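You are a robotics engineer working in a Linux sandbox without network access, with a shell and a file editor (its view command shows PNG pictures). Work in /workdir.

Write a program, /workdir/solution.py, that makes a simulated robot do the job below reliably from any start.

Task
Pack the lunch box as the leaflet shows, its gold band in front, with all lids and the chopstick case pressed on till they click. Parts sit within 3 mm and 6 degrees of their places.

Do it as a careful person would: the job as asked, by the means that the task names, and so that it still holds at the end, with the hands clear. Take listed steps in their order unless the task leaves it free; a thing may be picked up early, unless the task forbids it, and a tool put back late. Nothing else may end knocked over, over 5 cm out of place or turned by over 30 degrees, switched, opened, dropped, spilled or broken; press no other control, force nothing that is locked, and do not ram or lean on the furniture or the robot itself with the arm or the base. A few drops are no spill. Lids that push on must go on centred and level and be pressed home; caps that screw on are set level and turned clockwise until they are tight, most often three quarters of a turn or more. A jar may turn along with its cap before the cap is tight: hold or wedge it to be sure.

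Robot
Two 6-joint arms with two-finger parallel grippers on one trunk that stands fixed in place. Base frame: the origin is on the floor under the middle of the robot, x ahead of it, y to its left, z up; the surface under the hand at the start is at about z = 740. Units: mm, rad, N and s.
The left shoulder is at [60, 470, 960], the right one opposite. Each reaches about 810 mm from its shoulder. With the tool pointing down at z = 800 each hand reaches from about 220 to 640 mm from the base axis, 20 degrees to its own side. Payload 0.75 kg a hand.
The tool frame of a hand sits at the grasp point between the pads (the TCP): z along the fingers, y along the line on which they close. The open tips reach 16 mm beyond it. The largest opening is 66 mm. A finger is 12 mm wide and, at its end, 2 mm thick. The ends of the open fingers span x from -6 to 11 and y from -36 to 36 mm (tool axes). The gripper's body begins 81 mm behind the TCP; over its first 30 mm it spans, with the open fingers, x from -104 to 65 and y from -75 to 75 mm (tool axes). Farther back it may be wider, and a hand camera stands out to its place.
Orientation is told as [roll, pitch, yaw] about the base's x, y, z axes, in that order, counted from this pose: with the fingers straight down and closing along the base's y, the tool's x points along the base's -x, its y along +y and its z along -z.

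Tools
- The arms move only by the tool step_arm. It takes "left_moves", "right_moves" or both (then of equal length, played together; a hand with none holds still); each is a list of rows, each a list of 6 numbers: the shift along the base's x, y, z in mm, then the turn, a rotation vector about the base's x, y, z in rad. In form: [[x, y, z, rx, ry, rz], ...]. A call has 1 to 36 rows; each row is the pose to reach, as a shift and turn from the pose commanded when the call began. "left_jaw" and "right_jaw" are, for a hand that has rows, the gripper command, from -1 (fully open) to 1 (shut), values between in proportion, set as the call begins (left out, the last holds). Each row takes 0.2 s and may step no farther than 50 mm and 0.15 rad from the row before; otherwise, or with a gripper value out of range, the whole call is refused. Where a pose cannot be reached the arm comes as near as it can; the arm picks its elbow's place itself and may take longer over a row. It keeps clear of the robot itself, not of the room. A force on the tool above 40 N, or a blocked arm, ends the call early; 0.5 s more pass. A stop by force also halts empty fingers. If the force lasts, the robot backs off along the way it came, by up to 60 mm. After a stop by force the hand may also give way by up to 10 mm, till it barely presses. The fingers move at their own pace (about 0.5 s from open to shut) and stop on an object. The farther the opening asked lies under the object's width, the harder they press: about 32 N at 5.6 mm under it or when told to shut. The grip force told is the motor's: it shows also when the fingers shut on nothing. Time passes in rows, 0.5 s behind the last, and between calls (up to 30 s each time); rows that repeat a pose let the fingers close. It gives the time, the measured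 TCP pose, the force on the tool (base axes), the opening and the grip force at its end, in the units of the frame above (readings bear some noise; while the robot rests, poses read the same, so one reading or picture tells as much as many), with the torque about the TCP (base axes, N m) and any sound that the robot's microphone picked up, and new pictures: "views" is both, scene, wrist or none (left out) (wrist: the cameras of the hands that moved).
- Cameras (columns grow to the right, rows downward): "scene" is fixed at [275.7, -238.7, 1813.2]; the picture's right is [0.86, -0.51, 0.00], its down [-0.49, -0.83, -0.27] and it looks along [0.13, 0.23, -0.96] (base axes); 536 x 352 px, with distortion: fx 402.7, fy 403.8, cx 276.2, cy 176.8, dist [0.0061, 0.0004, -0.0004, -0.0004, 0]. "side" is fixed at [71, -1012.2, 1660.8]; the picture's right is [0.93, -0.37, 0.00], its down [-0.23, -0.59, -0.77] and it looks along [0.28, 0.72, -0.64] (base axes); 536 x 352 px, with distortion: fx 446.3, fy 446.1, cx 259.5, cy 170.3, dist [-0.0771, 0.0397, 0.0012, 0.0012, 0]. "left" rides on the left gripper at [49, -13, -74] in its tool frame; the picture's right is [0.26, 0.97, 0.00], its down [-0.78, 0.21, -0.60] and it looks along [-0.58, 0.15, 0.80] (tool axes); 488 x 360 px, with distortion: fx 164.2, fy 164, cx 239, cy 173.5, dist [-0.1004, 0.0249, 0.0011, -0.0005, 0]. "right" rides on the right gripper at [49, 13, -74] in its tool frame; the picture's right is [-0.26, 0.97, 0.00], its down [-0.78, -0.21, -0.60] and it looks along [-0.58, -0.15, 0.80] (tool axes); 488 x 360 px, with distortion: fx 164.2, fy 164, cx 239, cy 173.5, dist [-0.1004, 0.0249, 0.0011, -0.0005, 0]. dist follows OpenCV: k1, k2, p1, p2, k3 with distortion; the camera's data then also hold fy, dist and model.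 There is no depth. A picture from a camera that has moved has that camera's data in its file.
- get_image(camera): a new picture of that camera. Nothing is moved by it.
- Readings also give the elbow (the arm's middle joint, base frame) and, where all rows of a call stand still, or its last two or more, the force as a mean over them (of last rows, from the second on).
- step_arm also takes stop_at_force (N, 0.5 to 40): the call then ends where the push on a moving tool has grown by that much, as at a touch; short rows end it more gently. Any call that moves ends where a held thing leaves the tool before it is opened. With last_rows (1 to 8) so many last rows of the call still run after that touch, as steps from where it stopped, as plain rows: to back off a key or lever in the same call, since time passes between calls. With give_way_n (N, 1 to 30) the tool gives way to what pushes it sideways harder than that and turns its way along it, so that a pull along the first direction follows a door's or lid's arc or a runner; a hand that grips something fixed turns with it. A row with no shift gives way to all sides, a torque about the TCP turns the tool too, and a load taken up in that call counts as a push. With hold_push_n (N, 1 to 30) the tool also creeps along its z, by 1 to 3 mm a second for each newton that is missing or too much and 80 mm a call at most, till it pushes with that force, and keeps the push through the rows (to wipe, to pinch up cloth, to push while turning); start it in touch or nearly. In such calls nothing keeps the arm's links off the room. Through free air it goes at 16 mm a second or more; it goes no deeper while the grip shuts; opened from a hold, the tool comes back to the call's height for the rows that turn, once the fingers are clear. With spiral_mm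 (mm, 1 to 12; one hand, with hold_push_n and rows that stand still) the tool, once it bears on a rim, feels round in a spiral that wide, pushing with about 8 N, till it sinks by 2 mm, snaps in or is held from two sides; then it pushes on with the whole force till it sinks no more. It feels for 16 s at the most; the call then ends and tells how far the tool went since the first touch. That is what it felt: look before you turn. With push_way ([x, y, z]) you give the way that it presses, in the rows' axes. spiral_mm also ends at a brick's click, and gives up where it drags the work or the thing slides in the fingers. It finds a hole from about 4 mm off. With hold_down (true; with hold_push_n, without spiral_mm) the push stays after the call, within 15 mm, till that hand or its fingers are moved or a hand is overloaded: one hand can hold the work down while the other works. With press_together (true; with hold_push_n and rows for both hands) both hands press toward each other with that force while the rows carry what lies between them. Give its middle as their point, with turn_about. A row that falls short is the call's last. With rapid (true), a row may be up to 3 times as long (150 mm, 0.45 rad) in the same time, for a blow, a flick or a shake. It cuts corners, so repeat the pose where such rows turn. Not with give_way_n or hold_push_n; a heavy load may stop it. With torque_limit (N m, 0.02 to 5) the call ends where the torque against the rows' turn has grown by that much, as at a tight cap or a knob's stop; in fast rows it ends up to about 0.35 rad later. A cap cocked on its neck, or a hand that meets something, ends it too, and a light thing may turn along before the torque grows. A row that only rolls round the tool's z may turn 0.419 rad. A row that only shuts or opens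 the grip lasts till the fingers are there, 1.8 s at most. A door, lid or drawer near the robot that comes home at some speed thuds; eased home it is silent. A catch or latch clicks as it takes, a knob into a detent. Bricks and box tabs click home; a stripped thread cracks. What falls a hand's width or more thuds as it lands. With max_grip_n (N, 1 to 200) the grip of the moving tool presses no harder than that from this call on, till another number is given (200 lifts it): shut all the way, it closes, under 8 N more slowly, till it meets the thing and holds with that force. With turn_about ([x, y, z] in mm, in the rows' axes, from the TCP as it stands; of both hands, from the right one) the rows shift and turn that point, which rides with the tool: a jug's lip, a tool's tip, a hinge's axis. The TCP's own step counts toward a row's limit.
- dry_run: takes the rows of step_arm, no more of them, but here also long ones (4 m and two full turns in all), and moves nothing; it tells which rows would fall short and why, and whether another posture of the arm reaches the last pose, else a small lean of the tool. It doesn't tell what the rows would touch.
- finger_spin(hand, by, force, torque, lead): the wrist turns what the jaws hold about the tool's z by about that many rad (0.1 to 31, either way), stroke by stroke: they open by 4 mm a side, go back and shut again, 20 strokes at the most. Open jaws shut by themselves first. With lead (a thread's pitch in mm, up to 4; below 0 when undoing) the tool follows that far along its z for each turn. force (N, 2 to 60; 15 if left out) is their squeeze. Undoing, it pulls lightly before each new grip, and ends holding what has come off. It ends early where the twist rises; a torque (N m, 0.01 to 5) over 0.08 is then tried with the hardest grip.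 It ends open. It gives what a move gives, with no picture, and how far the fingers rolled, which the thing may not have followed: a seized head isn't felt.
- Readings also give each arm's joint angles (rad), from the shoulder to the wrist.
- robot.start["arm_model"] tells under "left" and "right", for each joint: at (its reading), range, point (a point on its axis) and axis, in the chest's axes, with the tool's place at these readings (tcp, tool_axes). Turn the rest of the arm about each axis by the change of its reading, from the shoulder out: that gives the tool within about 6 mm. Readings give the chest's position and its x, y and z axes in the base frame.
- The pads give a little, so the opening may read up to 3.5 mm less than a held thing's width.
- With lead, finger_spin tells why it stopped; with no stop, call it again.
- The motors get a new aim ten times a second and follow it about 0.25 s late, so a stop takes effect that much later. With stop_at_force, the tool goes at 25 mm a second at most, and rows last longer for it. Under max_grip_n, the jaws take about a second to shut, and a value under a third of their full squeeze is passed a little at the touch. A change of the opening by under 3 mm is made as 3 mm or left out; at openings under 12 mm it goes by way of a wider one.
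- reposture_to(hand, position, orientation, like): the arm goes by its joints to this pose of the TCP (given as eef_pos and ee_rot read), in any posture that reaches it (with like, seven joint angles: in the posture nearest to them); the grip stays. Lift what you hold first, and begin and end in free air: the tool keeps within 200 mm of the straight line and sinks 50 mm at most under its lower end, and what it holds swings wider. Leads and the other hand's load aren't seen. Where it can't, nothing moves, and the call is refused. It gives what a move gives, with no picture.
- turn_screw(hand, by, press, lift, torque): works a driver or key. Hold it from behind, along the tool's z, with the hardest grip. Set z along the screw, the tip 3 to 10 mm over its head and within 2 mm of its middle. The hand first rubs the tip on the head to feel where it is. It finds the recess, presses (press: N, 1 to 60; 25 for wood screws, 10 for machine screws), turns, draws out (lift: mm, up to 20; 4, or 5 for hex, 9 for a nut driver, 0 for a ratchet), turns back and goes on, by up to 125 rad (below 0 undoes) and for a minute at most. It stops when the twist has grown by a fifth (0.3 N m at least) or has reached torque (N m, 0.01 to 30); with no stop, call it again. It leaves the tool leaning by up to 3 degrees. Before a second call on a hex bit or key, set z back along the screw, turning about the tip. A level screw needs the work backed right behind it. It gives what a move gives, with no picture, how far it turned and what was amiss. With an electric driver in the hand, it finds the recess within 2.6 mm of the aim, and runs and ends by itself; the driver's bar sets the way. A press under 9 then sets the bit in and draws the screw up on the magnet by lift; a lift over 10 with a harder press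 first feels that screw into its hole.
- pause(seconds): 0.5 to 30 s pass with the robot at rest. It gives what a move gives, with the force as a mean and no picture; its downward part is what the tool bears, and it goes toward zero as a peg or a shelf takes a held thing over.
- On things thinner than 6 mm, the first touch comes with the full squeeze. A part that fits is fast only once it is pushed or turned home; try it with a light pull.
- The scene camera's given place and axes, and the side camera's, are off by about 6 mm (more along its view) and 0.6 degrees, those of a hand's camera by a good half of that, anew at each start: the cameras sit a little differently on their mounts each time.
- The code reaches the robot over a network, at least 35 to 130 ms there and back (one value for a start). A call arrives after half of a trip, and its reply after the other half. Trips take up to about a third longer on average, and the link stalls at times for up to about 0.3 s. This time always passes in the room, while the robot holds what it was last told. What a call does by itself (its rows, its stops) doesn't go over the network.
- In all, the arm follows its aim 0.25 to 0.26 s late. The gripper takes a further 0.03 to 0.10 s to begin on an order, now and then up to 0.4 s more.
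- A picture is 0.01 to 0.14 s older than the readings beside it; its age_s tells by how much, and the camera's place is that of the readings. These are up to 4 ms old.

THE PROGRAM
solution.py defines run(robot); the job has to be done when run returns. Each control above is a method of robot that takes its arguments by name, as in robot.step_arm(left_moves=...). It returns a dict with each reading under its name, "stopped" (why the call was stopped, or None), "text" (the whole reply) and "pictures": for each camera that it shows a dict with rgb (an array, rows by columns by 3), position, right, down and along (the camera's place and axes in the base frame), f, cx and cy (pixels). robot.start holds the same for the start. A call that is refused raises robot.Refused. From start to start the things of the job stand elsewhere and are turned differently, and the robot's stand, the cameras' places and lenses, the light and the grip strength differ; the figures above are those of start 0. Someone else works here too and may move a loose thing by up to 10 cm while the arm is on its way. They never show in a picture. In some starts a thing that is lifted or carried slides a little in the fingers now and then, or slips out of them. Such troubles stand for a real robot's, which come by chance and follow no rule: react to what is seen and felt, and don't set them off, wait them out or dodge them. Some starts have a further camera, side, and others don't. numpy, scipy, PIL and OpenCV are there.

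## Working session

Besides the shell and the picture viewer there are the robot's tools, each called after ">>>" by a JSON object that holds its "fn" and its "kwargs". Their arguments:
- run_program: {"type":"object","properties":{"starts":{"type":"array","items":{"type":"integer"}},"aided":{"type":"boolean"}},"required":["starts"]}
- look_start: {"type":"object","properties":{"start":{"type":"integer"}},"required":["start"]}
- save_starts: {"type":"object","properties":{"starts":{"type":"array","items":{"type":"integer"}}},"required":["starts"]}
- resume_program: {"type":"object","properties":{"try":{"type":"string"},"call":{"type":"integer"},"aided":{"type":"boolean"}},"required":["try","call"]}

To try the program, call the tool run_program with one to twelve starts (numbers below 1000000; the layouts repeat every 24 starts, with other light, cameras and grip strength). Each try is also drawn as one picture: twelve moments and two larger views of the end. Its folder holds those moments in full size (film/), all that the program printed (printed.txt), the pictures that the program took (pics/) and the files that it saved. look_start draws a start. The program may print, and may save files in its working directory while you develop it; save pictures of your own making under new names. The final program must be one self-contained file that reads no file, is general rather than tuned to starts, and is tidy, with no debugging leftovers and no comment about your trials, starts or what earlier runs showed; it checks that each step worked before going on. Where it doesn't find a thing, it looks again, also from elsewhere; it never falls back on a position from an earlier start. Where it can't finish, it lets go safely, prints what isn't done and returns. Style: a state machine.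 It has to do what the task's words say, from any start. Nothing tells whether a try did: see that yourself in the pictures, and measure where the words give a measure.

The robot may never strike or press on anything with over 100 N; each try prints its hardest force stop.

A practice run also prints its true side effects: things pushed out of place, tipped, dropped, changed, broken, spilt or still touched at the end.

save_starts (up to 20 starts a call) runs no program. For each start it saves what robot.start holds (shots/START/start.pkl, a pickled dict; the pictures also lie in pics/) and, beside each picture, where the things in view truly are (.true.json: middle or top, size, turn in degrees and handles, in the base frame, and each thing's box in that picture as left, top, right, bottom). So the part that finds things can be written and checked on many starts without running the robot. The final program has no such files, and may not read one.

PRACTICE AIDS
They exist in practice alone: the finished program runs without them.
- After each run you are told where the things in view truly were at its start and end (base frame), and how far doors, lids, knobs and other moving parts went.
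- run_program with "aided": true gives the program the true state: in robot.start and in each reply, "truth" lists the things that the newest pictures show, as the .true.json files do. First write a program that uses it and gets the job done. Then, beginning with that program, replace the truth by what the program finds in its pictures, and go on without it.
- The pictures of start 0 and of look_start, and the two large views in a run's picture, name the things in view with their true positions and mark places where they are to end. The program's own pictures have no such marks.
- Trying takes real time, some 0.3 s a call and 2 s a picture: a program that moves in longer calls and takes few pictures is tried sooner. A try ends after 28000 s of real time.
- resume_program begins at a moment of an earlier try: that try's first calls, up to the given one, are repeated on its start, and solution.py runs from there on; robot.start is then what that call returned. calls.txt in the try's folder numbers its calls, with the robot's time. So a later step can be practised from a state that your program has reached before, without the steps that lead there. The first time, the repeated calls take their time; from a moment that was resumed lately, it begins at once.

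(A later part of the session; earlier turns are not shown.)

```bash
cd /workdir; cat src/e_parts.py src/f_scene.py
```

```text
# ---------------------------------------------------------------- the parts, and how they look

def ramp(values, start, end):
    return np.clip((values - start) / (end - start), 0, 1).astype(np.float32)


def is_red(view):
    return ramp(view.hues()[0], 0.45, 0.7)


def is_green(view):
    warm, cool = view.hues()
    return ramp(warm, -0.2, -0.4) * ramp(cool, -0.3, -0.5)


def is_yellow(view):
    warm, cool = view.hues()
    return ramp(cool, -0.45, -0.65) * ramp(warm, 0.55, 0.4) * ramp(warm, -0.2, -0.05)


def is_brown(view):
    return ramp(view.hues()[0], 0.35, 0.55) * ramp(view.colours()[0], 1.0, 0.75)


def is_kimchi(view):
    return ramp(view.hues()[0], 0.22, 0.42) * ramp(view.colours()[0], 0.55, 0.85)


def is_white(view):
    return ramp(view.colours().min(0), 0.7, 1.05)


def is_black(view):
    return ramp(view.colours().max(0), 0.62, 0.42)


def redness(view):
    red, green, _ = view.colours()
    return red - 1.2 * green


def greenness(view):
    red, green, blue = view.colours()
    return 2 * green - red - blue


def yellowness(view):
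    red, green, blue = view.colours()
    return (red + green) / 2 - blue


def brownness(view):
    red, _, blue = view.colours()
    return red - 1.3 * blue


def whiteness(view):
    return view.colours().min(0)


def rim_light(view):
    grey = whiteness(view)
    return 2 * cv2.morphologyEx(grey, cv2.MORPH_TOPHAT, cv2.getStructuringElement(cv2.MORPH_ELLIPSE, (5, 5)))


@dataclass(eq=False)
class Kind:
    """A sort of part.  Its frame lies in the middle of its underside, x along its length."""
    name: str
    size: tuple
    colour: callable            # view -> 1 where the picture has its colour, else 0
    patch: tuple                # length, width and height of the level patch that has this colour
    edges: callable             # view -> image that falls across its outline
    corners: np.ndarray         # of the convex body whose silhouette is that outline
    roughness: float            # pixels by which its true outline strays
    pinch: tuple                # width and height at which the pads hold it
    squeeze: float              # N

    @property
    def round(self):
        return self.size[0] == self.size[1]

    def outline(self, eye):
        outline = hull_outline(self.corners, eye)
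        if self is BOX_LID:
            outline = outline[(abs(outline[:, 0, 1]) > 11) | (outline[:, 0, 2] < 20)]
        return outline


LONG_DIVIDER = Kind("long divider", (218, 4, 46), is_red, (218, 14, 32),
                    redness, block((218, 4, 46), 10), 0.4, (4, 35), 200)
SHORT_DIVIDER = Kind("short divider", (163, 4, 46), is_red, (163, 14, 32),
                     redness, block((163, 4, 46), 10), 0.4, (4, 35), 200)
CROQUETTE = Kind("croquette", (44, 44, 26), is_yellow, (44, 44, 14),
                 yellowness, lathe((16, 1), (20.5, 6), (22, 13), (20.5, 20), (16, 25)), 1.0, (43, 17), 4)
CHICKEN = Kind("chicken bite", (41, 41, 32), is_brown, (41, 41, 16),
               brownness, lathe((11, 1), (17, 7), (20, 16), (17, 25), (11, 31)), 1.5, (41, 17), 4)
RICE = Kind("rice roll", (44, 44, 23), is_white, (42, 42, 23),
            whiteness, lathe((21, 23)), 0.4, (44, 18), 4)
CUP = Kind("kimchi cup", (41, 41, 28), is_kimchi, (31, 31, 22),
           rim_light, lathe((19.9, 28)), 0.5, (40, 21), 6)
CUP_LID = Kind("cup lid", (47, 47, 10), is_green, (47, 47, 7),
               greenness, lathe((23.4, 10)), 0.4, (47, 7), 8)
BOX_LID = Kind("box lid", (236, 181, 35), is_black, (70, 28, 24),
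               View.darkness, block((70, 28, 35), 12), 0.4, (28, 22), 200)
CASE = Kind("chopstick case", (190, 18, 18), is_yellow, (190, 18, 12),
            yellowness, block((190, 18, 18), 18), 0.4, (18, 14), 200)


@dataclass(eq=False)
class Part:
    kind: Kind
    place: tuple                # where the leaflet has it, in the box's frame
    pose: tuple = None          # where it was last seen
    packed: bool = False
    tries: int = 0


def leaflet():
    """The parts in the order of the leaflet's steps."""
    floor, back, front, inner, outer = 4.0, 42.25, -42.25, 30.5, 81.5
    places = [(LONG_DIVIDER, 0, 0, floor, 0), (SHORT_DIVIDER, 0, 0, floor, np.pi / 2),
              (CROQUETTE, -inner, back, floor, 0), (CROQUETTE, -outer, back, floor, 0),
              (CHICKEN, outer, back, floor, 0), (CHICKEN, inner, back, floor, 0),
              (RICE, -inner, front, floor, 0), (RICE, -outer, front, floor, 0),
              (CUP, inner, front, floor, 0), (CUP, outer, front, floor, 0),
              (CUP_LID, inner, front, 24.0, 0), (CUP_LID, outer, front, 24.0, 0),
              (BOX_LID, 0, 0, 45.0, 0), (CASE, 0, 0, 73.0, 0)]
    return [Part(kind, flat_pose(*place)) for kind, *place in places]


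def fit_part(kind, views, pose, spread, reaches=(8, 4, 2.5)):
    """Fit a part's outline; spread is how far the pose may be off across, in height, in tilt and in yaw."""
    across, height, tilt, yaw = spread
    return fit_outline([(view, kind.edges(view)) for view in views], kind.outline, pose,
                       [across, across, height, tilt, tilt, 1e-4 if kind.round else yaw],
                       [max(reach, 3 * kind.roughness) for reach in reaches], 0.06, kind.roughness, ridge=kind is CUP)
# ---------------------------------------------------------------- what stands where

TRAY, HOLDER = (215.0, 165.0, 11.0), (226.0, 85.0, 14.0)
RIBS, CLIP = (13.0, 13.0, 44.0), (70.0, 28.0, 35.0)
LID_TOP = 12.0


def beyond(points, pose, size, is_round=False):
    """How far points lie outside the footprint of a block or cylinder."""
    local = abs((points - pose[0]) @ pose[1])[..., :2]
    return np.linalg.norm(local, axis=-1) - size[0] / 2 if is_round else (local - np.array(size[:2]) / 2).max(-1)


def footprint(pose, size):
    return apply(pose, polyline(*rectangle(size), spacing=8.0, trim=0.0)[:, 0])


def rectangle(size, height=0.0):
    """The edges of a level rectangle, and their ways out."""
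    corners = np.array([[1, 1, 0], [-1, 1, 0], [-1, -1, 0], [1, -1, 0]]) * [size[0] / 2, size[1] / 2, 0] + height * UP
    return list(zip(corners, np.roll(corners, -1, 0))), [[0, 1, 0], [-1, 0, 0], [0, -1, 0], [1, 0, 0]]


def banded(box, views):
    """The box's pose, turned end for end if need be so that the gold band is on its -y wall."""
    points = np.array([[x, -BOX[1] / 2, z] for x in range(-40, 41, 10) for z in range(14, 45, 5)], float)

    def gold(pose):
        facing = [view for view in views if apply(inverse(pose), view.camera[0])[1] < -BOX[1] / 2 - 60]
        values = [sample(yellowness(view), view.project(apply(pose, points))).mean() for view in facing
                  if view.shows(view.project(apply(pose, points))).mean() > 0.7]
        return np.median(values) if values else 0.03
    return max(box, compose(box, flat_pose(0, 0, 0, np.pi)), key=gold)


def table_edge(views):
    """The x of the table's front edge before the robot."""
    points = grid_points((150.0, -300.0), (420.0, 200.0), 3.0, TABLE)
    values, shown = mosaic(views, lambda view: ramp(view.colours()[2], 0.4, 0.75), points)
    profile = np.array([np.percentile(row[seen], 65) if seen.sum() > 10 else 0.0 for row, seen in zip(values, shown)])
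    return points[(profile[4:] - profile[:-4]).argmax() + 2, 0, 0]


class Scene:
    """The box, the parts and the things that they lie on."""

    def __init__(self, box, views):
        self.box = banded(box, views)
        self.edge = table_edge(views)
        self.parts = leaflet()
        self.lid = self.of(BOX_LID)[0]
        self.tray = self.holder = None

    def of(self, *kinds):
        return [part for part in self.parts if part.kind in kinds]

    def move_box(self, box):
        for part in self.parts:
            if part.pose is not None and part.pose[0][2] > TABLE + 2 and beyond(part.pose[0], self.box, BOX) < 0:
                part.pose = compose(box, compose(inverse(self.box), part.pose))
        self.box = box

    def ground(self, kind, point):
        """The height at which a part of this kind rests here."""
        if beyond(point, self.box, BOX) < 0:
            return TABLE + WALL
        if kind is not BOX_LID and self.lid.pose is not None and beyond(point, self.lid.pose, BOX_LID.size) < 0:
            return TABLE + LID_TOP
        if self.tray is None or beyond(point, self.tray, TRAY) < 0 or beyond(point, self.holder, HOLDER) < 0:
            return TABLE + 4.0 * (kind in (LONG_DIVIDER, SHORT_DIVIDER, CROQUETTE, CHICKEN, RICE))
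        return TABLE

    def candidates(self, part, views, low=WORK_LOW, high=WORK_HIGH):
        """Where the views show a part of this one's kind that is none of the others, the clearest first."""
        kind = part.kind
        others = [other for other in self.parts if other is not part and other.pose is not None
                  and (other.kind is not BOX_LID or kind is BOX_LID) and not (kind is CUP_LID and other.kind is CUP)]
        for contrast, pose in search(views, kind.colour, kind.patch[:2], TABLE + 4 + kind.patch[2], low, high, kind.round):
            pose = np.r_[pose[0][:2], self.ground(kind, pose[0])], pose[1]
            if contrast < 0.35 or any(beyond(pose[0], o.pose, o.kind.size, o.kind.round) < 8 for o in others):
                continue
            nearest = sorted((view for view in views if view.shows(view.project(apply(pose, kind.corners))).mean() > 0.4),
                             key=lambda view: length((view.camera[0] - pose[0]) * [1, 1, 0.5]))[:3]
            if nearest:
                fit = fit_part(kind, nearest, pose, (8.0, 0.3, 1e-3, 0.1), (10, 6, 4, 2.5))
                say('cand', kind.name, round(contrast, 2), fit.pose[0], round(fit.support, 2), fit.count) #dbg
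                if fit.support > 0.55:
                    yield fit.pose

    def find_all(self, views):
        """Find the parts not yet found; tells whether all now are."""
        for part in self.parts:
            if part.pose is None:
                part.pose = next(self.candidates(part, views), None)
        if any(part.pose is None for part in self.parts):
            return False
        self.place_supports()
        return True

    def place_supports(self):
        """The tray and the holder, from what stands in them.  The foods lie square to their tray."""
        long, short = (part.pose for part in self.of(LONG_DIVIDER, SHORT_DIVIDER))
        self.holder = flat_pose(*(long[0] + short[0])[:2] / 2, TABLE, yaw_of(long))
        foods = self.of(CROQUETTE, CHICKEN, RICE)
        centres = np.array([part.pose[0] for part in foods])
        along = centres[4:].mean(0) - centres[:2].mean(0)
        self.tray = flat_pose(*centres.mean(0)[:2], TABLE, np.arctan2(along[1], along[0]))
        for part in foods:
            part.pose = part.pose[0], self.tray[1]

    def solids(self, without=(), walls=True):
        """(pose, size, round) of all that a hand could run into."""
        solids = [(self.tray, TRAY, False), (self.holder, HOLDER, False)]
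        for axis, side in itertools.product((0, 1), (1, -1)) if walls else ():
            size, middle = BOX.copy(), np.zeros(3)
            size[axis], middle[axis] = WALL, side * (BOX[axis] - WALL) / 2
            solids.append((compose(self.box, flat_pose(*middle)), size, False))
            solids.append((compose(self.box, flat_pose(*middle * (1 - 4 / BOX))), RIBS, False))
        for part in self.parts:
            if part is self.lid and part not in without:
                solids += [(part.pose, BOX_LID.size[:2] + (LID_TOP,), False), (part.pose, CLIP, False)]
            elif part not in without:
                solids.append((part.pose, part.kind.size, part.kind.round))
        return solids

    def top(self, without=()):
        return max(pose[0][2] + size[2] for pose, size, _ in self.solids(without))


def clearance(points, solids):
    """The least distance from these points to the table and to the solids that stand on it."""
    least = points[:, 2].min() - TABLE
    for pose, size, is_round in solids:
        low = points[points[:, 2] < pose[0][2] + size[2] + least]
        if len(low):
            least = min(least, np.maximum(beyond(low, pose, size, is_round), low[:, 2] - pose[0][2] - size[2]).min())
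    return least
```

```bash
cd /workdir; cat src/g_plan.py src/h_job.py; cat harness.py tmp/rep.py
```

```text
# ---------------------------------------------------------------- planning

PAD = np.array([2.5, 0.0, 12.0])                    # where the pads meet a part, tool axes
LEANS = np.radians([0, 5, -5, 10, -10, 15, -15, 20, -20, 25, 30, 35])
HOVER = 75.0                                        # the most that a hand rises straight above a grip


def finger_points():
    rows = [(2.5 + x * (5.5 + 0.33 * d), y * min(2 + 0.4 * d, 27), 16 - d)
            for d in np.r_[0:48:3, 48:90:10] for x in np.linspace(-1, 1, 3 + d // 7) for y in (0, 0.5, 1)]
    return np.array(rows)


FINGER = finger_points()
PALM = np.array([(x, y, -81.0) for x in np.linspace(-104, 65, 12) for y in np.linspace(-75, 75, 11)]
                + [(x, y, -62.0) for x in (35, 50, 65) for y in (-30, -15, 0, 15, 30)])


def hand_points(width):
    """Points on the fingers and on the gripper's body, tool axes."""
    finger = FINGER + [0, width / 2, 0]
    return np.vstack([finger, finger * [1, -1, 1], PALM])


def pinching(point, yaw, lean):
    """The tool's pose with the pads at this point."""
    tool = hand_turn(yaw, lean)
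    return np.array(point, float) - tool @ PAD, tool


def grips(kind):
    """(effort, the tool's pose in the part's frame) for each way to hold a part, the easiest first."""
    offsets = {LONG_DIVIDER: (20, 35, 50, 65, 80, 95), SHORT_DIVIDER: (20, 30, 40, 50, 60)}.get(kind, (0,))
    yaws = (0.0,) if kind in (CUP, CUP_LID) else (0.0, np.pi)
    found = [((lean / 0.2) ** 2 + (offset / 40) ** 2, pinching((side * offset, 0, kind.pinch[1]), yaw, lean))
             for offset in offsets for side in ((1, -1) if offset else (1,)) for yaw in yaws for lean in LEANS]
    return sorted(found, key=lambda option: option[0])


def alike(kind, pose, tilted):
    """(effort, pose) for the poses in which a part may be taken to lie; tilted ones right themselves in the grip."""
    if kind in (CUP, CUP_LID):
        return [(0.0, (pose[0], rot_z(yaw))) for yaw in np.radians(np.arange(0, 360, 15))]
    if not tilted:
        return [(0.0, compose(pose, flat_pose(0, 0, 0, yaw))) for yaw in ((0,) if kind.round else (0, np.pi))]
    pivot = kind.pinch[1] * UP
    return [((tilt / 0.05) ** 2, compose(pose, (pivot - turn([tilt, 0, 0]) @ pivot, turn([tilt, 0, 0]))))
            for tilt in np.radians([0, 4, -4, 8, -8, 12, -12, 16, -16, 20, -20])]


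def strain(arm, pose):
    """How hard a pose is on the arm, coming from above."""
    margin = min(arm.margin(pose), arm.margin(raised(pose, HOVER)))
    return np.inf if margin < 1 else 20 / (margin + 4) + 0.2 * arm.joints(pose)[5] ** 2


def easiest(arm, grip, poses, solids, width, room):
    """The least effort, and its part pose, with which the hand has this grip on one of the poses.

    The fingers are to have some clearance at this opening, and should have room mm more.
    """
    best, points = (np.inf, None), apply(grip, hand_points(width))
    for effort, pose in sorted(((e + strain(arm, compose(p, grip)), p) for e, p in poses), key=lambda option: option[0]):
        if effort >= best[0]:
            break
        gap = clearance(apply(pose, points), solids)
        effort += 4 * max(0.0, 1 - gap / room) ** 2
        if gap > -1.5 and effort < best[0]:
            best = effort, pose
    return best


@dataclass
class Transfer:
    """How one hand takes a part and where it puts it; grip is the tool's pose in the part's frame."""
    effort: float = np.inf
    arm: Arm = None
    grip: tuple = None
    start: tuple = None
    goal: tuple = None


def plan_transfer(arms, kind, start, goal, solids):
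    best = Transfer()
    starts, goals = alike(kind, start, True), alike(kind, goal, False)
    for (effort, grip), arm in itertools.product(grips(kind), arms):
        if effort >= best.effort:
            break
        putting, end = easiest(arm, grip, goals, solids, kind.pinch[0], 4.0)
        if effort + putting < best.effort:
            taking, begin = easiest(arm, grip, starts, solids, kind.pinch[0], 8.0)
            if effort + putting + taking < best.effort:
                best = Transfer(effort + putting + taking, arm, grip, begin, end)
    return best


def parking(scene, part):
    """Free places to stand a small part for a while: on the box's lid, and in the box once that is divided."""
    spots = []
    if part.kind in (CUP, CUP_LID) and not scene.lid.packed:
        spots += [compose(scene.lid.pose, flat_pose(x, y, LID_TOP)) for x in (-86, -29, 29, 86) for y in (-56, 56)]
    if part.kind.round and scene.of(SHORT_DIVIDER)[0].packed:
        spots += [compose(scene.box, other.place) for other in scene.of(RICE, CUP) if other is not part]
    return [spot for spot in spots if all(other.kind is BOX_LID or beyond(spot[0], other.pose, other.kind.size,
                                                                          other.kind.round) > 26 for other in scene.parts)]


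def plan_route(scene, arms, part, goals):
    """The first transfer on the easiest way to one of the goals: straight there, or by way of a parking place.

    Gives the whole way's effort, the transfer, and whether it ends at a goal.
    """
    solids = scene.solids(without=[part])

    def onward(start):
        return min((plan_transfer(arms, part.kind, start, goal, solids) for goal in goals), key=lambda t: t.effort)
    direct = onward(part.pose)
    best = direct.effort, direct, True
    for spot in parking(scene, part) if direct.effort > 16 else ():
        first = plan_transfer(arms, part.kind, part.pose, spot, solids)
        if first.effort + 8 < best[0]:
            best = min(best, (first.effort + 8 + onward(spot).effort, first, False), key=lambda option: option[0])
    return best


def box_room(scene, box):
    """How far the box in this pose keeps from the things that stay where they are."""
    edge = footprint(box, BOX)
    fixed = [(scene.tray, TRAY), (scene.holder, HOLDER)] + [(part.pose, part.kind.size) for part in scene.of(BOX_LID, CASE)]
    return min(min(beyond(edge, pose, size).min(), beyond(footprint(pose, size), box, BOX).min()) for pose, size in fixed)


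def plan_station(scene, arms):
    """Where the box, band in front, is easiest to pack: near the table's edge, and as near the tray as it can be."""
    options, home = [], scene.box
    for turned in np.radians([0, -6, -12, -18, -24]):
        x = max(scene.edge + BOX[1] / 2 - 6, 298.0) + 25 * abs(turned)
        boxes = (flat_pose(x, y, TABLE, turned - np.pi / 2) for y in np.arange(30.0, -260.0, -3.0))
        box = next((box for box in boxes if box_room(scene, box) > 14
                    and arms[1].margin(compose(box, pinching((0, 0, 70), 0, 0))) > 20), None)
        if box is not None:
            scene.move_box(box)
            walls = scene.solids(without=scene.parts)
            efforts = [plan_transfer(arms, part.kind, part.pose, compose(box, part.place), walls).effort
                       for part in scene.parts[:8]]
            say('station', box[0], np.degrees(turned), np.round(efforts, 1)) #dbg
            options.append((sum(efforts[:2]) + 0.3 * np.minimum(efforts[2:], 20).sum() + (turned / 0.15) ** 2, box))
            scene.move_box(home)
    if not options:
        raise Failed("there is no room for the box within reach of both hands, so nothing is packed")
    return min(options, key=lambda option: option[0])[1]


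def between(a, b):
    """Poses from a to b, about 10 mm apart at the box's corners."""
    step = difference(b, a)
    count = int((length(step[:3]) + 140 * length(step[3:])) / 10) + 1
    return [nudged(a, step * (i + 1) / count) for i in range(count)]


def plan_slide(scene, station):
    """The poses through which the box slides to its station, straight or by way of a turning place."""
    def worth(path):
        back = footprint(scene.box, BOX)[:, 0].max() + 4
        room = min(min(box_room(scene, box), 14 + back - footprint(box, BOX)[:, 0].max()) for box in path[1::2] + path[-1:])
        return min(room, 12.0) - 0.05 * len(path)
    paths = [between(scene.box, station)]
    if worth(paths[0]) < 8:
        for dx, dy, share in itertools.product((0, 40, 80), (20, -15, -50), (0.0, 0.5)):
            middle = flat_pose(*station[0] + [dx, dy, 0], yaw_of(scene.box) + share * wrap(yaw_of(station) - yaw_of(scene.box)))
            paths.append(between(scene.box, middle) + between(middle, station))
            paths.append(between(scene.box, middle) + between(middle, (middle[0], station[1]))
                         + between((middle[0], station[1]), station))
    return max(paths, key=worth)


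def plan_drag(scene, arms, path):
    """The hand and its grip on a wall that take the box farthest along a path, and how many poses far."""
    best = (np.inf, None, None, 0)
    solids = scene.solids(walls=False)
    for side, offset, flip, lean, arm in itertools.product(range(4), (-55, -28, 28, 55), (0, np.pi), (0, 0.25, 0.5), arms):
        wall = flat_pose(0, 0, 0, side * np.pi / 2)
        grip = compose(wall, pinching((offset, (BOX[1 - side % 2] - WALL) / 2, BOX[2] - 14), flip, lean))
        tools = [compose(box, grip) for box in [scene.box] + path]
        if strain(arm, tools[0]) < np.inf:
            rolls = np.array([arm.joints(tool)[5] for tool in tools])
            count = len(list(itertools.takewhile(lambda tool: strain(arm, tool) < np.inf, tools[1:])))
            count = min([count] + list(np.flatnonzero(abs(np.diff(rolls)) > 1)))
            effort = 100 * (1 - count / len(path)) + (lean / 0.3) ** 2 + strain(arm, tools[0]) + strain(arm, tools[count])
            effort += np.mean([abs(np.cross(a[0] - b[0], b[1] @ grip[0])[2]) / 150 for a, b in zip(path[1:], path)] or [0])
            if count and effort < best[0] and all(clearance(apply(tool, hand_points(16)), solids) > 3 for tool in tools[:count + 1:3]):
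                best = effort, arm, grip, count
    return best[1:]
# ---------------------------------------------------------------- the job

SURVEY = {"left": ((300, 80), (330, 290), (560, 250)), "right": ((300, -130), (300, -380), (540, -330))}


def distance(a, b):
    return length((a[0] - b[0])[:2])


class Job:
    """The state machine: each state is a method that gives the next."""

    def __init__(self, robot):
        self.arms = [Arm(robot, "left"), Arm(robot, "right")]
        self.scene = self.station = None
        self.part = self.goals = self.plan = self.final = None      # the part in work, and what is to become of it
        self.slides = 0

    def run(self):
        state = self.survey
        while state is not None:
            say('STATE', state.__name__, self.part.kind.name if self.part else '') #dbg
            state = state()

    # ---- moving and looking

    def use(self, arm):
        """Get the other hand out of this one's way."""
        for other in self.arms:
            if other is not arm and distance(other.pose, rest_pose(other)) > 20:
                travel(other, rest_pose(other))

    def above(self, tool, grip=None, room=10.0):
        """A tool pose raised till the hand, and the part that it has by this grip, clear all that stands about."""
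        lowest = apply(tool, hand_points(OPEN))[:, 2].min()
        if grip is not None:
            lowest = min(lowest, apply(compose(tool, inverse(grip)), block(self.part.kind.size))[:, 2].min())
        return raised(tool, self.scene.top([self.part]) + room - lowest)

    def look_over(self, arm, point, height=300.0, roll=0.0):
        self.use(arm)
        travel(arm, view_pose(arm, point, height, back=30.0, roll=roll))
        return arm.look()

    def nearest_arm(self, point):
        return min(self.arms, key=lambda arm: length(point - arm.shoulder))

    def see_box(self, view, spread=4.0):
        """Follow the box in this view; tells whether it is seen about where it was."""
        fit = fit_box(view, self.scene.box, [spread, spread, 0.5, 0.002, 0.002, spread / 150])
        say('box', view.arm.side, difference(fit.pose, self.scene.box)[[0, 1, 2, 5]] * [1, 1, 1, 100], round(fit.support, 2), fit.count) #dbg
        if fit.support < 0.7 or fit.count < 25:
            return False
        self.scene.move_box(flat_pose(*fit.pose[0][:2], TABLE, yaw_of(fit.pose)))
        return True

    def find_box(self):
        """Look for the box from above, with one hand and then with the other."""
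        for arm, roll in itertools.product(sorted(self.arms, key=lambda a: length(self.scene.box[0] - a.shoulder)), (0.0, 0.8)):
            view = self.look_over(arm, self.scene.box[0], 330.0, roll * arm.sign)
            guess = search_box(view, self.scene.box[0][:2] - 300, self.scene.box[0][:2] + 300)
            if guess is not None:
                guess = fit_box(view, aligned(guess, self.scene.box), [15, 15, 1, 0.003, 0.003, 0.1], (16, 10, 6, 4, 2.5)).pose
                self.scene.move_box(flat_pose(*guess[0][:2], TABLE, yaw_of(guess)))
                if self.see_box(view):
                    return
        raise Failed("the lunch box is not found again")

    def see_part(self, view, spread=4.0):
        """Follow the part in work in this view; tells whether it is seen about where it was."""
        part = self.part
        fit = fit_part(part.kind, [view], part.pose, (spread, 0.5, 0.003, spread / 100))
        say('part', view.arm.side, difference(fit.pose, part.pose)[[0, 1, 2, 5]] * [1, 1, 1, 100], round(fit.support, 2), fit.count) #dbg
        if fit.support < 0.6 or fit.count < 15:
            return False
        part.pose = flat_pose(*fit.pose[0][:2], part.pose[0][2], yaw_of(fit.pose))
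        return True

    def see_held(self, view):
        """Measure the grip on the part in work; tells whether the part is seen in the hand."""
        plan = self.plan
        expected = compose(view.tool, inverse(plan.grip))
        fit = fit_part(self.part.kind, [view], expected, (3.0, 1.5, 0.02, 0.03), (12, 7, 4, 2.5))
        say('held', difference(fit.pose, expected) * [1, 1, 1, 100, 100, 100], round(fit.support, 2), fit.count, view.width) #dbg
        view.hide(apply(fit.pose, block(self.part.kind.size)))
        if fit.support < 0.5 or fit.count < 12:
            return False
        plan.grip = compose(inverse(fit.pose), view.tool)
        return True

    # ---- states

    def survey(self):
        for arm in self.arms:
            arm.restart()
            travel(arm, rest_pose(arm))
        box, views = calibrate_arms(self.arms)
        for arm in self.arms:
            level(arm, box)
        for view in views:
            view.update()
        extra['cal'] = [(a.offset, a.mount, a.base) for a in self.arms]; extra['box'] = box #dbg
        for roll in (0.0, 1.0, -1.0):
            views += [self.look_over(arm, np.r_[spot, TABLE], 340.0, roll) for arm in self.arms for spot in SURVEY[arm.side]]
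            self.scene = Scene(box, views)
            extra['scene'] = self.scene #dbg
            if self.scene.find_all(views):
                self.station = plan_station(self.scene, self.arms)
                return self.clear_way
        raise Failed("not all parts are found, so nothing is packed")

    def clear_way(self):
        """Park the cups and their lids that stand where the box has to go."""
        path = plan_slide(self.scene, self.station)
        for part in self.scene.of(CUP, CUP_LID):
            if part.pose[0][2] < TABLE + 2 and min(beyond(part.pose[0], box, BOX) for box in path) < 48:
                self.part, self.goals = part, lambda: parking(self.scene, self.part)
                return self.approach
        self.part = None
        return self.fetch_box

    def fetch_box(self):
        """Slide the box toward its station, held by a wall."""
        scene = self.scene
        self.slides += 1
        path = plan_slide(scene, self.station)
        arm, grip, count = plan_drag(scene, self.arms, path)
        if self.slides > 8 or arm is None:
            raise Failed("the box cannot be brought within reach")
        self.use(arm)
        arm.grip(30)
        before = scene.box
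        travel(arm, raised(compose(scene.box, grip), 70))
        if not self.see_box(arm.look()):
            self.find_box()
            return self.clear_way
        if distance(scene.box, before) > 8:
            return self.clear_way
        arm.move(raised(compose(scene.box, grip), 25))
        arm.move(compose(scene.box, grip), pace=10)
        arm.settle(compose(scene.box, grip), within=(1.5, 3.0, 0.03), tries=3)
        arm.grip(0, rows=5)
        say('wall', arm.width) #dbg
        if arm.width > 1.0:
            arm.move(*(compose(box, grip) for box in path[:count]), pace=14, free=False)
            scene.move_box(path[count - 1])
        arm.grip(20, rows=4)
        arm.move(raised(arm.pose, 50))
        arm.grip(OPEN)
        self.find_box()
        error = difference(scene.box, self.station)
        say('station error', error[:2], round(np.degrees(error[5]), 1)) #dbg
        if length(error[:2]) < 7 and abs(error[5]) < 0.06:
            self.station = None
            return self.next_step
        return self.clear_way

    def next_step(self):
        if self.station is not None:
            return self.clear_way
        self.part = next((part for part in self.scene.parts if not part.packed), None)
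        if self.part is None:
            return self.finish
        self.goals = lambda: [compose(self.scene.box, self.part.place)]
        return self.approach

    def approach(self):
        """Plan how to take the part, and measure it from above that grip."""
        part = self.part
        part.tries += 1
        if part.tries > 8:
            raise Failed(f"the {part.kind.name} does not get to its place")
        _, self.plan, self.final = plan_route(self.scene, self.arms, part, self.goals())
        plan, arm = self.plan, self.plan.arm
        if arm is None:
            raise Failed(f"no hand can bring the {part.kind.name} to its place")
        say('plan', arm.side, round(plan.effort, 1), apply(plan.grip, PAD), np.round(np.degrees(np.arccos(-plan.grip[1][2, 2]))), self.final) #dbg
        self.use(arm)
        arm.grip(OPEN, rows=1)
        before = part.pose
        seen = part.kind.round or self.see_part(self.look_over(arm, part.pose[0], 230.0))
        if seen:
            travel(arm, self.above(compose(plan.start, plan.grip), room=25.0))
            seen = self.see_part(arm.look(), 4.0 if part.kind.round else 1.5)
        if not seen:
            return self.search_part
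        plan.start = compose(compose(part.pose, inverse(before)), plan.start)
        return self.take

    def search_part(self):
        raise Failed("lost")

    def take(self):
        part, plan, arm = self.part, self.plan, self.plan.arm
        kind, tool = part.kind, compose(plan.start, plan.grip)
        solids = self.scene.solids([part])
        openings = [min(kind.pinch[0] + more, OPEN) for more in (20, 14, 9, 6)]
        arm.grip(next((w for w in openings if clearance(apply(tool, hand_points(w)), solids) > 3), kind.pinch[0] + 4))
        over = raised(tool, kind.size[2] - kind.pinch[1] + 10)
        arm.move(over, pace=20)
        arm.settle(over, within=(1.0, 3.0, 0.02), tries=4)
        arm.move(tool, pace=8)
        arm.settle(tool, within=(0.8, 1.2, 0.02), tries=3)
        say('at', difference(arm.pose, tool) * [1, 1, 1, 100, 100, 100]) #dbg
        arm.grip(0, kind.squeeze, rows=9)
        say('gripped', arm.width, arm.reply[arm.side + '_grip_force'], difference(arm.pose, tool) * [1, 1, 1, 100, 100, 100]) #dbg
        plan.grip = compose(inverse(plan.start), arm.pose)
        plan.grip[0][1] = 0 if kind.round else plan.grip[0][1]
        arm.move(raised(tool, 20), pace=8, free=False)
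        arm.move(self.above(tool, plan.grip), pace=20)
        return self.carry

    def carry(self):
        """Bring the part over its goal, and measure both."""
        plan, arm, scene = self.plan, self.plan.arm, self.scene
        in_box = beyond(plan.goal[0], scene.box, BOX) < 0
        goal = compose(inverse(scene.box), plan.goal)
        hover = self.above(compose(plan.goal, plan.grip), plan.grip, 45.0)
        travel(arm, hover, hover[0][2], pace=25)
        view = arm.look()
        self.see_held(view)
        if in_box:
            self.see_box(view)
            plan.goal = compose(scene.box, goal)
        return self.set_down

    def set_down(self):
        part, plan, arm, scene = self.part, self.plan, self.plan.arm, self.scene
        in_box = beyond(plan.goal[0], scene.box, BOX) < 0
        goal = compose(inverse(scene.box), plan.goal)
        arm.move(self.above(compose(plan.goal, plan.grip), plan.grip, 4.0), pace=15)
        view = arm.look()
        self.see_held(view)
        if in_box:
            self.see_box(view, 1.0)
            plan.goal = compose(scene.box, goal)
        tool = compose(plan.goal, plan.grip)
        foot = inverse(plan.grip)[0]
        over = self.above(tool, plan.grip, 3.0)
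        arm.settle(over, foot, (0.6, 2.0, 0.008))
        say('over', difference(compose(arm.pose, inverse(plan.grip)), compose(over, inverse(plan.grip))) * [1, 1, 1, 100, 100, 100]) #dbg
        if not part.kind.round: #dbg
            other = self.arms[1 - self.arms.index(arm)] #dbg
            travel(other, view_pose(other, scene.box[0] + 50 * UP, 220, back=200)); other.look() #dbg
        if part.kind.round and part.kind is not CUP_LID or not in_box:
            arm.move(raised(tool, 6), pace=6)
            arm.settle(raised(tool, 5), foot, (0.7, 2.0, 0.02), tries=3)
            arm.move(raised(tool, 0.5), pace=3)
        else:
            arm.sink(over, over[0][2] - tool[0][2] + 4, step=3.0, lead=4.0)
        say('down', difference(compose(arm.pose, inverse(plan.grip)), plan.goal) * [1, 1, 1, 100, 100, 100], arm.force) #dbg
        if not part.kind.round: other.look(); travel(other, rest_pose(other)) #dbg
        part.pose = plan.goal
        arm.grip(arm.width + (5 if in_box and part.kind.round else 12), rows=4)
        arm.move(raised(tool, 25), pace=8, free=False)
        arm.move(self.above(tool, room=25.0), pace=20)
        arm.grip(OPEN)
        return self.inspect

    def inspect(self):
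        part, arm = self.part, self.plan.arm
        view = arm.look()
        in_box = beyond(part.pose[0], self.scene.box, BOX) < 0
        if in_box:
            self.see_box(view, 2.0)
        self.see_part(view)
        if self.final and self.station is None:
            say('PLACED', part.kind.name, difference(compose(inverse(self.scene.box), part.pose), part.place)[:2]) #dbg
            part.packed = True
            if part.kind is CUP: raise Failed('stop') #dbg
        return self.next_step

    def finish(self):
        for arm in self.arms:
            travel(arm, rest_pose(arm))


def run(robot):
    try:
        Job(robot).run()
    except Failed as failure:
        print(f"Not done: {failure}.")
import pickle, traceback, numpy as np, builtins
np.set_printoptions(suppress=True,precision=1,linewidth=170)
class Proxy:
    def __init__(s,robot):
        s._r=robot; s.start=robot.start; s.Refused=robot.Refused; s.log=[('start',None,robot.start)]; s.f=open('dbg.txt','w'); s.extra={}; s.t=0
    def __getattr__(s,n):
        f=getattr(s._r,n)
        def g(**k):
            r=f(**k); s.log.append((n,k,r)); s.t=r.get('time_s',s.t)
            if r.get('stopped'): s.say('STOPPED',r['stopped'])
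            for key in r:
                if 'reach' in key or 'sound' in key or 'heard' in key: s.say('KEY',key,r[key])
            return r
        return g
    def say(s,*a): print(f'[{len(s.log)-1} {s.t:.0f}s]',*a,file=s.f,flush=True)
def wrap(fn):
    def run(robot):
        p=Proxy(robot); builtins.say=p.say; builtins.extra=p.extra
        try: fn(p)
        except Exception: traceback.print_exc(file=p.f); print(traceback.format_exc()[-900:])
        p.extra.pop('scene',None); pickle.dump(p.log,open('log.pkl','wb')); pickle.dump(p.extra,open('extra.pkl','wb')); p.f.close()
    return run
def truths(robot,name,reply=None):
    return [t for t in (reply or robot.start)['truth'] if t['name']==name]
"replay helpers: Views from logs"
import sys; sys.path.insert(0,'/workdir')
import pickle, numpy as np, cv2
import core as C
from geo import save, grid, load
np.set_printoptions(suppress=True,precision=2,linewidth=170)
class Fake:
    def __init__(s,start): s.start=start
def arms_of(start): return {h:C.Arm(Fake(start),h) for h in ('left','right')}
def views_of(run):
    L=pickle.load(open(f'/workdir/runs/{run}/log.pkl','rb')); A=arms_of(L[0][2]); V=[]
    try:
        X=pickle.load(open(f'/workdir/runs/{run}/extra.pkl','rb'))
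        for a,c in zip(A.values(),X['cal']):
            a.offset,a.mount=c[:2]
            if len(c)>2: a.base=c[2]
        A['left'].X=X
    except (FileNotFoundError,KeyError): pass
    for i,e in enumerate(L):
        r=e[2]
        if 'left_eef_pos' in r:
            for a in A.values(): a.read(r)
        for c,p in (r.get('pictures') or {}).items():
            if c in A: v=C.View(p,A[c]); v.i=i; V.append(v)
    for a in A.values():
        W=[v for v in V if v.arm is a]
        a.tint=C.tint_of(W[:12])
    return L,A,V
def draw(v,pts=(),k=1,mask=True,gamma=.8):
    im=255*(v.rgb/255)**gamma
    if mask: im[v.hidden>0]=im[v.hidden>0]*.8+[0,0,50]
    im=cv2.resize(im.clip(0,255).astype(np.uint8),None,fx=k,fy=k,interpolation=cv2.INTER_CUBIC)
    for X,c in pts:
        for u in v.project(np.array(X).reshape(-1,3)): cv2.circle(im,tuple(int(round((x+.5)*k-.5)) for x in u),1 if k>1 else 0,c,-1)
    return im
```

```bash
cd /workdir; ls runs; cat runs/014_start7/dbg.txt | head -150; cat tmp/jl.py; cat tmp/sysid.py
```

```text
004_start10
006_start58
008_start33
008_start9
010_start9
011_start0
011_start23
011_start9
012_start3
013_start3
014_start7
[0 0s] STATE survey 
[73 127s]   sink 1.5 -4.3 [ 3.6 -4.8 -5.6] 
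[74 128s]   sink 3.0 4.0 [ 14.6 -17.   -4.6] 
[74 128s] level left 8.87 0.0
[79 141s]   sink 1.5 0.2 [-9.5 -7.5  2.9] 
[80 141s]   sink 3.0 -1.1 [1.  1.4 1.7] 
[81 142s]   sink 4.5 -1.0 [0.4 0.3 2.2] 
[82 143s]   sink 6.0 0.4 [-3.6 -2.4  2.6] 
[83 144s]   sink 7.5 1.5 [ 9.7 10.2  7.1] 
[83 144s] level right 1.91 0.0
[104 174s] cand long divider 0.72 [536.6 229.4 743.2] 0.6 301
[104 174s] cand short divider 0.64 [488.  233.2 743.1] 0.74 268
[104 174s] cand croquette 0.94 [393.3 282.8 743.9] 0.99 161
[104 174s] cand croquette 0.93 [314.2 297.9 744. ] 1.0 160
[104 174s] cand chicken bite 0.91 [302.5 229.  744. ] 0.87 105
[104 174s] cand chicken bite 0.91 [381.6 215.3 744. ] 0.98 144
[104 174s] cand rice roll 0.74 [ 647.  -613.4  744.1] 0.3 37
[104 174s] cand rice roll 0.57 [371.8 150.2 744. ] 0.73 94
[104 174s] cand rice roll 0.74 [ 647.  -613.4  744.1] 0.3 37
[104 174s] cand rice roll 0.56 [ 708.8 -655.1  744.1] 0.18 22
[104 174s] cand rice roll 0.51 [605.2  74.8 744. ] 0.29 36
[104 174s] cand rice roll 0.43 [292.  163.1 744.1] 0.45 67
[104 174s] cand rice roll 0.42 [620.2  -9.2 744. ] 0.3 43
[104 174s] cand rice roll 0.41 [ 636.8 -110.4  744. ] 0.33 47
[104 174s] cand rice roll 0.37 [ 281.  -621.2  744. ] 0.07 9
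[104 174s] cand kimchi cup 0.92 [265.3 -22.7 740.1] 0.84 107
[104 174s] cand kimchi cup 0.91 [304.4  51.4 740.1] 0.77 112
[104 174s] cand cup lid 0.95 [ 335.4 -171.1  740.1] 0.77 130
[104 174s] cand cup lid 0.95 [ 261.1 -103.9  740.1] 0.99 150
[104 174s] cand box lid 0.87 [ 469.9 -291.6  740. ] 0.93 200
[104 174s] cand chopstick case 0.9 [ 289.3 -326.5  739.5] 0.83 221
[124 212s] cand long divider 0.65 [536.4 230.3 744.7] 0.69 330
[124 212s] cand short divider 0.61 [488.2 233.9 744.2] 0.58 194
[124 212s] cand croquette 0.94 [313.3 297.5 744. ] 1.0 164
[124 212s] cand croquette 0.94 [391.7 284.6 743.9] 0.94 154
[124 212s] cand chicken bite 0.92 [301.8 229.6 744. ] 0.99 148
[124 212s] cand chicken bite 0.92 [380.  215.4 744. ] 0.95 140
[124 212s] cand rice roll 0.67 [ 647.6 -613.   744. ] 0.45 57
[124 212s] cand rice roll 0.56 [ 706.4 -653.8  744. ] 0.16 15
[124 212s] cand rice roll 0.54 [371.2 149.1 744. ] 0.84 110
[124 212s] cand rice roll 0.67 [ 647.6 -613.   744. ] 0.45 57
[124 212s] cand rice roll 0.56 [ 706.4 -653.8  744. ] 0.16 15
[124 212s] cand rice roll 0.51 [604.7  74.8 744. ] 0.2 28
[124 212s] cand rice roll 0.44 [292.2 163.  743.9] 0.76 105
[124 212s] cand kimchi cup 0.92 [265.3 -22.7 740.1] 0.84 107
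[124 212s] cand kimchi cup 0.91 [304.2  50.7 740.4] 0.63 93
[124 212s] cand cup lid 0.95 [ 335.3 -170.6  739.9] 1.0 172
[124 212s] cand cup lid 0.95 [ 261.2 -103.4  739.8] 1.0 152
[124 212s] cand box lid 0.88 [ 469.7 -291.4  739.9] 0.98 211
[124 212s] cand chopstick case 0.9 [ 288.6 -326.6  739.7] 0.91 325
[124 212s] station [298. -24. 740.] 0.0 [1.2 1.4 2.2 2.  8.9 3.  3.  3.3]
[124 212s] station [300.6 -15.  740. ] -6.000000000000001 [1.3 1.3 2.3 2.  7.6 2.9 2.8 2.8]
[124 212s] station [303.2 -15.  740. ] -12.000000000000002 [1.3 1.2 2.3 2.1 8.4 3.1 3.2 2.8]
[124 212s] station [305.9 -24.  740. ] -18.0 [ 1.4  1.2  2.5  2.2 11.5  5.1  3.5  2.7]
[124 212s] station [308.5 -33.  740. ] -24.000000000000004 [ 1.5  1.2  3.   2.3 16.5  6.9  3.5  2.7]
[124 212s] STATE clear_way 
[124 212s] STATE approach kimchi cup
[124 212s] plan right 0.7 [ 0.  0. 21.] 0.0 True
[128 230s] part right [ 1.9  0.8  0.3 -0. ] 0.98 47
[128 230s] STATE take kimchi cup
[134 236s] at [ 2.4  3.1  2.5  0.3 -0.2 -0.1]
[135 240s] gripped 39.7 8.3 [ 3.3  4.3  2.4  0.6 -0.6 -0.1]
[137 242s] STATE carry kimchi cup
[140 247s] held [ 0.2  0.3  1.1 -0.3 -0.6 -0. ] 0.52 17 39.7
[140 247s] STATE set_down kimchi cup
[143 250s] held [ 0.  -0.2 -0.6 -0.4  0.2 -0. ] 0.82 28 39.7
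[143 250s] over [ 0.4  0.1  1.2 -0.5 -0.1  0.6]
[147 254s] down [-1.2 -0.8 -0.5 -0.3  0.7 -0.1] [0.7 1.2 2.6]
[151 260s] STATE inspect kimchi cup
[153 261s] part right [-2.  -0.2 -0.4 -0. ] 1.0 49
[153 261s] STATE next_step kimchi cup
[153 261s] STATE clear_way kimchi cup
[153 261s] STATE approach kimchi cup
[153 261s] plan right 0.8 [ 0.  0. 21.] 5.0 True
[157 267s] part right [ 2.3  2.3 -0.1 -0. ] 1.0 48
[157 267s] STATE take kimchi cup
[167 277s] at [-0.3 -0.3 -0.7  0.  -0.2  0. ]
[168 281s] gripped 38.1 8.3 [-2.5 -2.5 -6.  -1.3  0.8  0.1]
[170 284s] STATE carry kimchi cup
[173 289s] held [-0.5  0.3  0.5  0.4 -0.1  0. ] 0.41 12 38.3
[173 289s] STATE set_down kimchi cup
[176 291s] held [-0.8  0.3  0.6  0.6 -0.3  0. ] 0.52 15 38.3
[178 293s] over [-0.3 -0.1 -1.1 -0.3 -0.  -0.2]
[180 296s] down [-0.1 -0.5  0.   0.2  0.2  0.3] [1.6 0.7 2.6]
[184 301s] STATE inspect kimchi cup
[186 303s] part right [ 0.2 -0.6 -0.2  0. ] 1.0 48
[186 303s] STATE next_step kimchi cup
[186 303s] STATE clear_way kimchi cup
[186 303s] STATE approach cup lid
[186 303s] plan right 2.3 [0. 0. 7.] 0.0 True
[190 308s] part right [ 0.3  0.1 -0.3  0. ] 1.0 58
[190 308s] STATE take cup lid
[193 312s] at [ 0.4  0.3  0.4 -0.3 -0.2 -0.2]
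[194 315s] gripped 46.2 8.9 [-0.3  0.4 -0.6  0.  -0.1  0.1]
[196 318s] STATE carry cup lid
[199 321s] held [-1.5  0.   0.5  0.1 -3.2  0. ] 0.76 32 46.2
[199 321s] STATE set_down cup lid
[202 323s] held [ 0.4  0.  -0.6  0.5 -2.3  0. ] 0.81 34 46.2
[203 324s] over [ 0.3 -0.2  1.9  0.6 -0.7  0.2]
[206 328s] down [ 1.   0.7  0.7  0.2 -0.3  0.1] [-7.4 -5.6  3.2]
[210 334s] STATE inspect cup lid
[212 335s] part right [ 1.9  0.9 -0.7  0. ] 0.98 57
[212 335s] STATE next_step cup lid
[212 335s] STATE clear_way cup lid
[212 335s] STATE approach cup lid
[212 335s] plan right 2.7 [0. 0. 7.] 0.0 True
[216 341s] part right [ 0.3  0.6 -0.2  0. ] 1.0 58
[216 341s] STATE take cup lid
[219 345s] at [ 0.1 -0.3 -0.7  0.1 -0.  -0.2]
[220 348s] gripped 46.4 9.1 [ 0.3 -0.  -1.1  0.4 -0.2 -0.3]
[222 350s] STATE carry cup lid
[225 356s] held [-0.9  0.8 -0.  -2.3 -2.2  0. ] 0.74 31 46.4
[225 356s] STATE set_down cup lid
[228 358s] held [ 0.2 -0.1 -0.4 -2.  -1.6  0. ] 0.76 32 46.4
[233 362s] over [-0.1  0.4 -0.1 -0.1 -0.   0.2]
[236 366s] down [ 1.3  0.4  0.5  0.1 -0.6 -0.5] [-9.3 -1.4  3.2]
[240 372s] STATE inspect cup lid
[242 373s] part right [ 3.  -0.9 -0.8 -0. ] 1.0 58
[242 373s] STATE next_step cup lid
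[242 373s] STATE clear_way cup lid
[242 373s] STATE fetch_box 
[246 381s] box right [ 0.3  0.1 -1.   0. ] 0.9 57
[249 385s] wall 3.5
[256 397s] box right [-0.   0.3 -1.2 -0.1] 0.75 95
[256 397s] station error [ 2.1 -1. ] -0.2
[256 397s] STATE next_step 
[256 397s] STATE approach long divider
[256 397s] plan left 1.3 [20.  0. 35.] 0.0 True
[261 405s] part left [-0.3  0.2 -0.1 -0.3] 0.81 148
[264 410s] part left [-0.9  0.2 -0.1  0.5] 0.6 94
[264 410s] STATE take long divider
[269 416s] at [ 0.6  0.1 -0.9 -0.3 -0.2  0.1]
[270 419s] gripped 2.4 33.0 [ 1.9 -0.3  0.7 -0.3 -0.7  0.1]
[272 421s] STATE carry long divider
[275 426s] held [ 1.6 -0.2  0.   0.1  0.1  0.4] 0.97 39 2.4
[275 426s] box left [-1.9 -3.9  1.4 -0.4] 0.79 54
[275 426s] STATE set_down long divider
[278 429s] held [ 0.1 -0.  -0.   0.3 -0.1  0.1] 0.97 39 2.4
[278 429s] box left [ 0.2 -0.4  1.6  0.1] 0.75 36
[285 434s] over [ 0.5  0.1 -1.9 -0.   0.  -0.1]
Traceback (most recent call last):
  File "/workdir/harness.py", line 19, in run
    try: fn(p)
         ~~^^^
  File "/workdir/core.py", line 1485, in run
    Job(robot).run()
    ~~~~~~~~~~~~~~^^
  File "/workdir/core.py", line 1228, in run
    state = state()
  File "/workdir/core.py", line 1449, in set_down
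"joint log: python jl.py run side first last"
from rep import *
run,side,a,b=sys.argv[1],sys.argv[2],int(sys.argv[3]),int(sys.argv[4])
L=pickle.load(open(f'../runs/{run}/log.pkl','rb')); arm=arms_of(L[0][2])[side]; cmd=arm.command; pq=arm.q; pc=pq
np.set_printoptions(precision=1,formatter={'float':lambda x:f'{x:6.1f}'})
for i,(n,k,r) in enumerate(L[:b+1]):
    if n=='reposture_to' and k['hand']==side: cmd=(np.array(k['position']),C.Rotation.from_euler('xyz',k['orientation']).as_matrix()@np.diag([-1.,1,-1]))
    if n=='step_arm' and side+'_moves' in k: cmd=C.nudged(cmd,np.array(k[side+'_moves'][-1]))
    if side+'_eef_pos' in r:
        arm.read(r); c=C.backward(arm.shoulder,cmd)
        if i>=a: print(i,n[:5],len((k or {}).get(side+'_moves',[])),'dc',((c-pc)*1e3).clip(-999,999),'dq',((arm.q-pq)*1e3).clip(-999,999),'lag',(c-arm.q)*1e3,np.array(r[side+'_eef_pos'])[2:])
        pq=arm.q; pc=c
from rep import *
def table(run,side):
    L=pickle.load(open(f'../runs/{run}/log.pkl','rb')); arm=arms_of(L[0][2])[side]; cmd=arm.command; R=[]; pq=arm.q; pc=pq; t0=0
    for i,(n,k,r) in enumerate(L):
        rows=[]
        if n=='reposture_to' and k['hand']==side: cmd=(np.array(k['position']),C.Rotation.from_euler('xyz',k['orientation']).as_matrix()@np.diag([-1.,1,-1]))
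        if n=='step_arm' and side+'_moves' in k: rows=[C.backward(arm.shoulder,C.nudged(cmd,np.array(x))) for x in k[side+'_moves']]; cmd=C.nudged(cmd,np.array(k[side+'_moves'][-1]))
        if side+'_eef_pos' in r:
            arm.read(r); c=C.backward(arm.shoulder,cmd)
            R.append(dict(i=i,n=n,rows=len(rows),c=c,q=arm.q,dc=c-pc,dq=arm.q-pq,last=(c-([pc]+rows)[-2]) if rows else 0*c,t=r['time_s'],dt=r['time_s']-t0,stop=r['stopped'],pos=np.array(r[side+'_eef_pos']),w=arm.width))
            pq=arm.q; pc=c; t0=r['time_s']
    return R
if __name__=='__main__':
  np.set_printoptions(precision=1,formatter={'float':lambda x:f'{x:6.1f}'})
  for run in ('011_start0','011_start9','012_start3','014_start7'):
    for side in('left','right'):
        R=table(run,side); print(run,side)
        for sg in(1,-1):
            m=[[ (r['c']-r['q'])[j]*1e3 for r in R if r['rows'] and not r['stop'] and sg*r['last'][j]>.004 and sg*r['dc'][j]>.04 and r['pos'][2]>765] for j in range(6)]
            print('  ',sg,np.array([np.mean(x) if x else 0 for x in m]),np.array([np.std(x) if x else 0 for x in m]),[len(x) for x in m])
        P=np.array([b['dq'] for a,b in zip(R,R[1:]) if b['n']=='pause' and a['rows']]); print('   pause rms',np.sqrt((P**2).mean(0))*1e3)
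        P=np.array([b['dq'] for b in R if b['rows'] and abs(b['dc']).max()<1e-4 and not b['stop']])
        if len(P): print('   still rms',np.sqrt((P**2).mean(0))*1e3,len(P))
```

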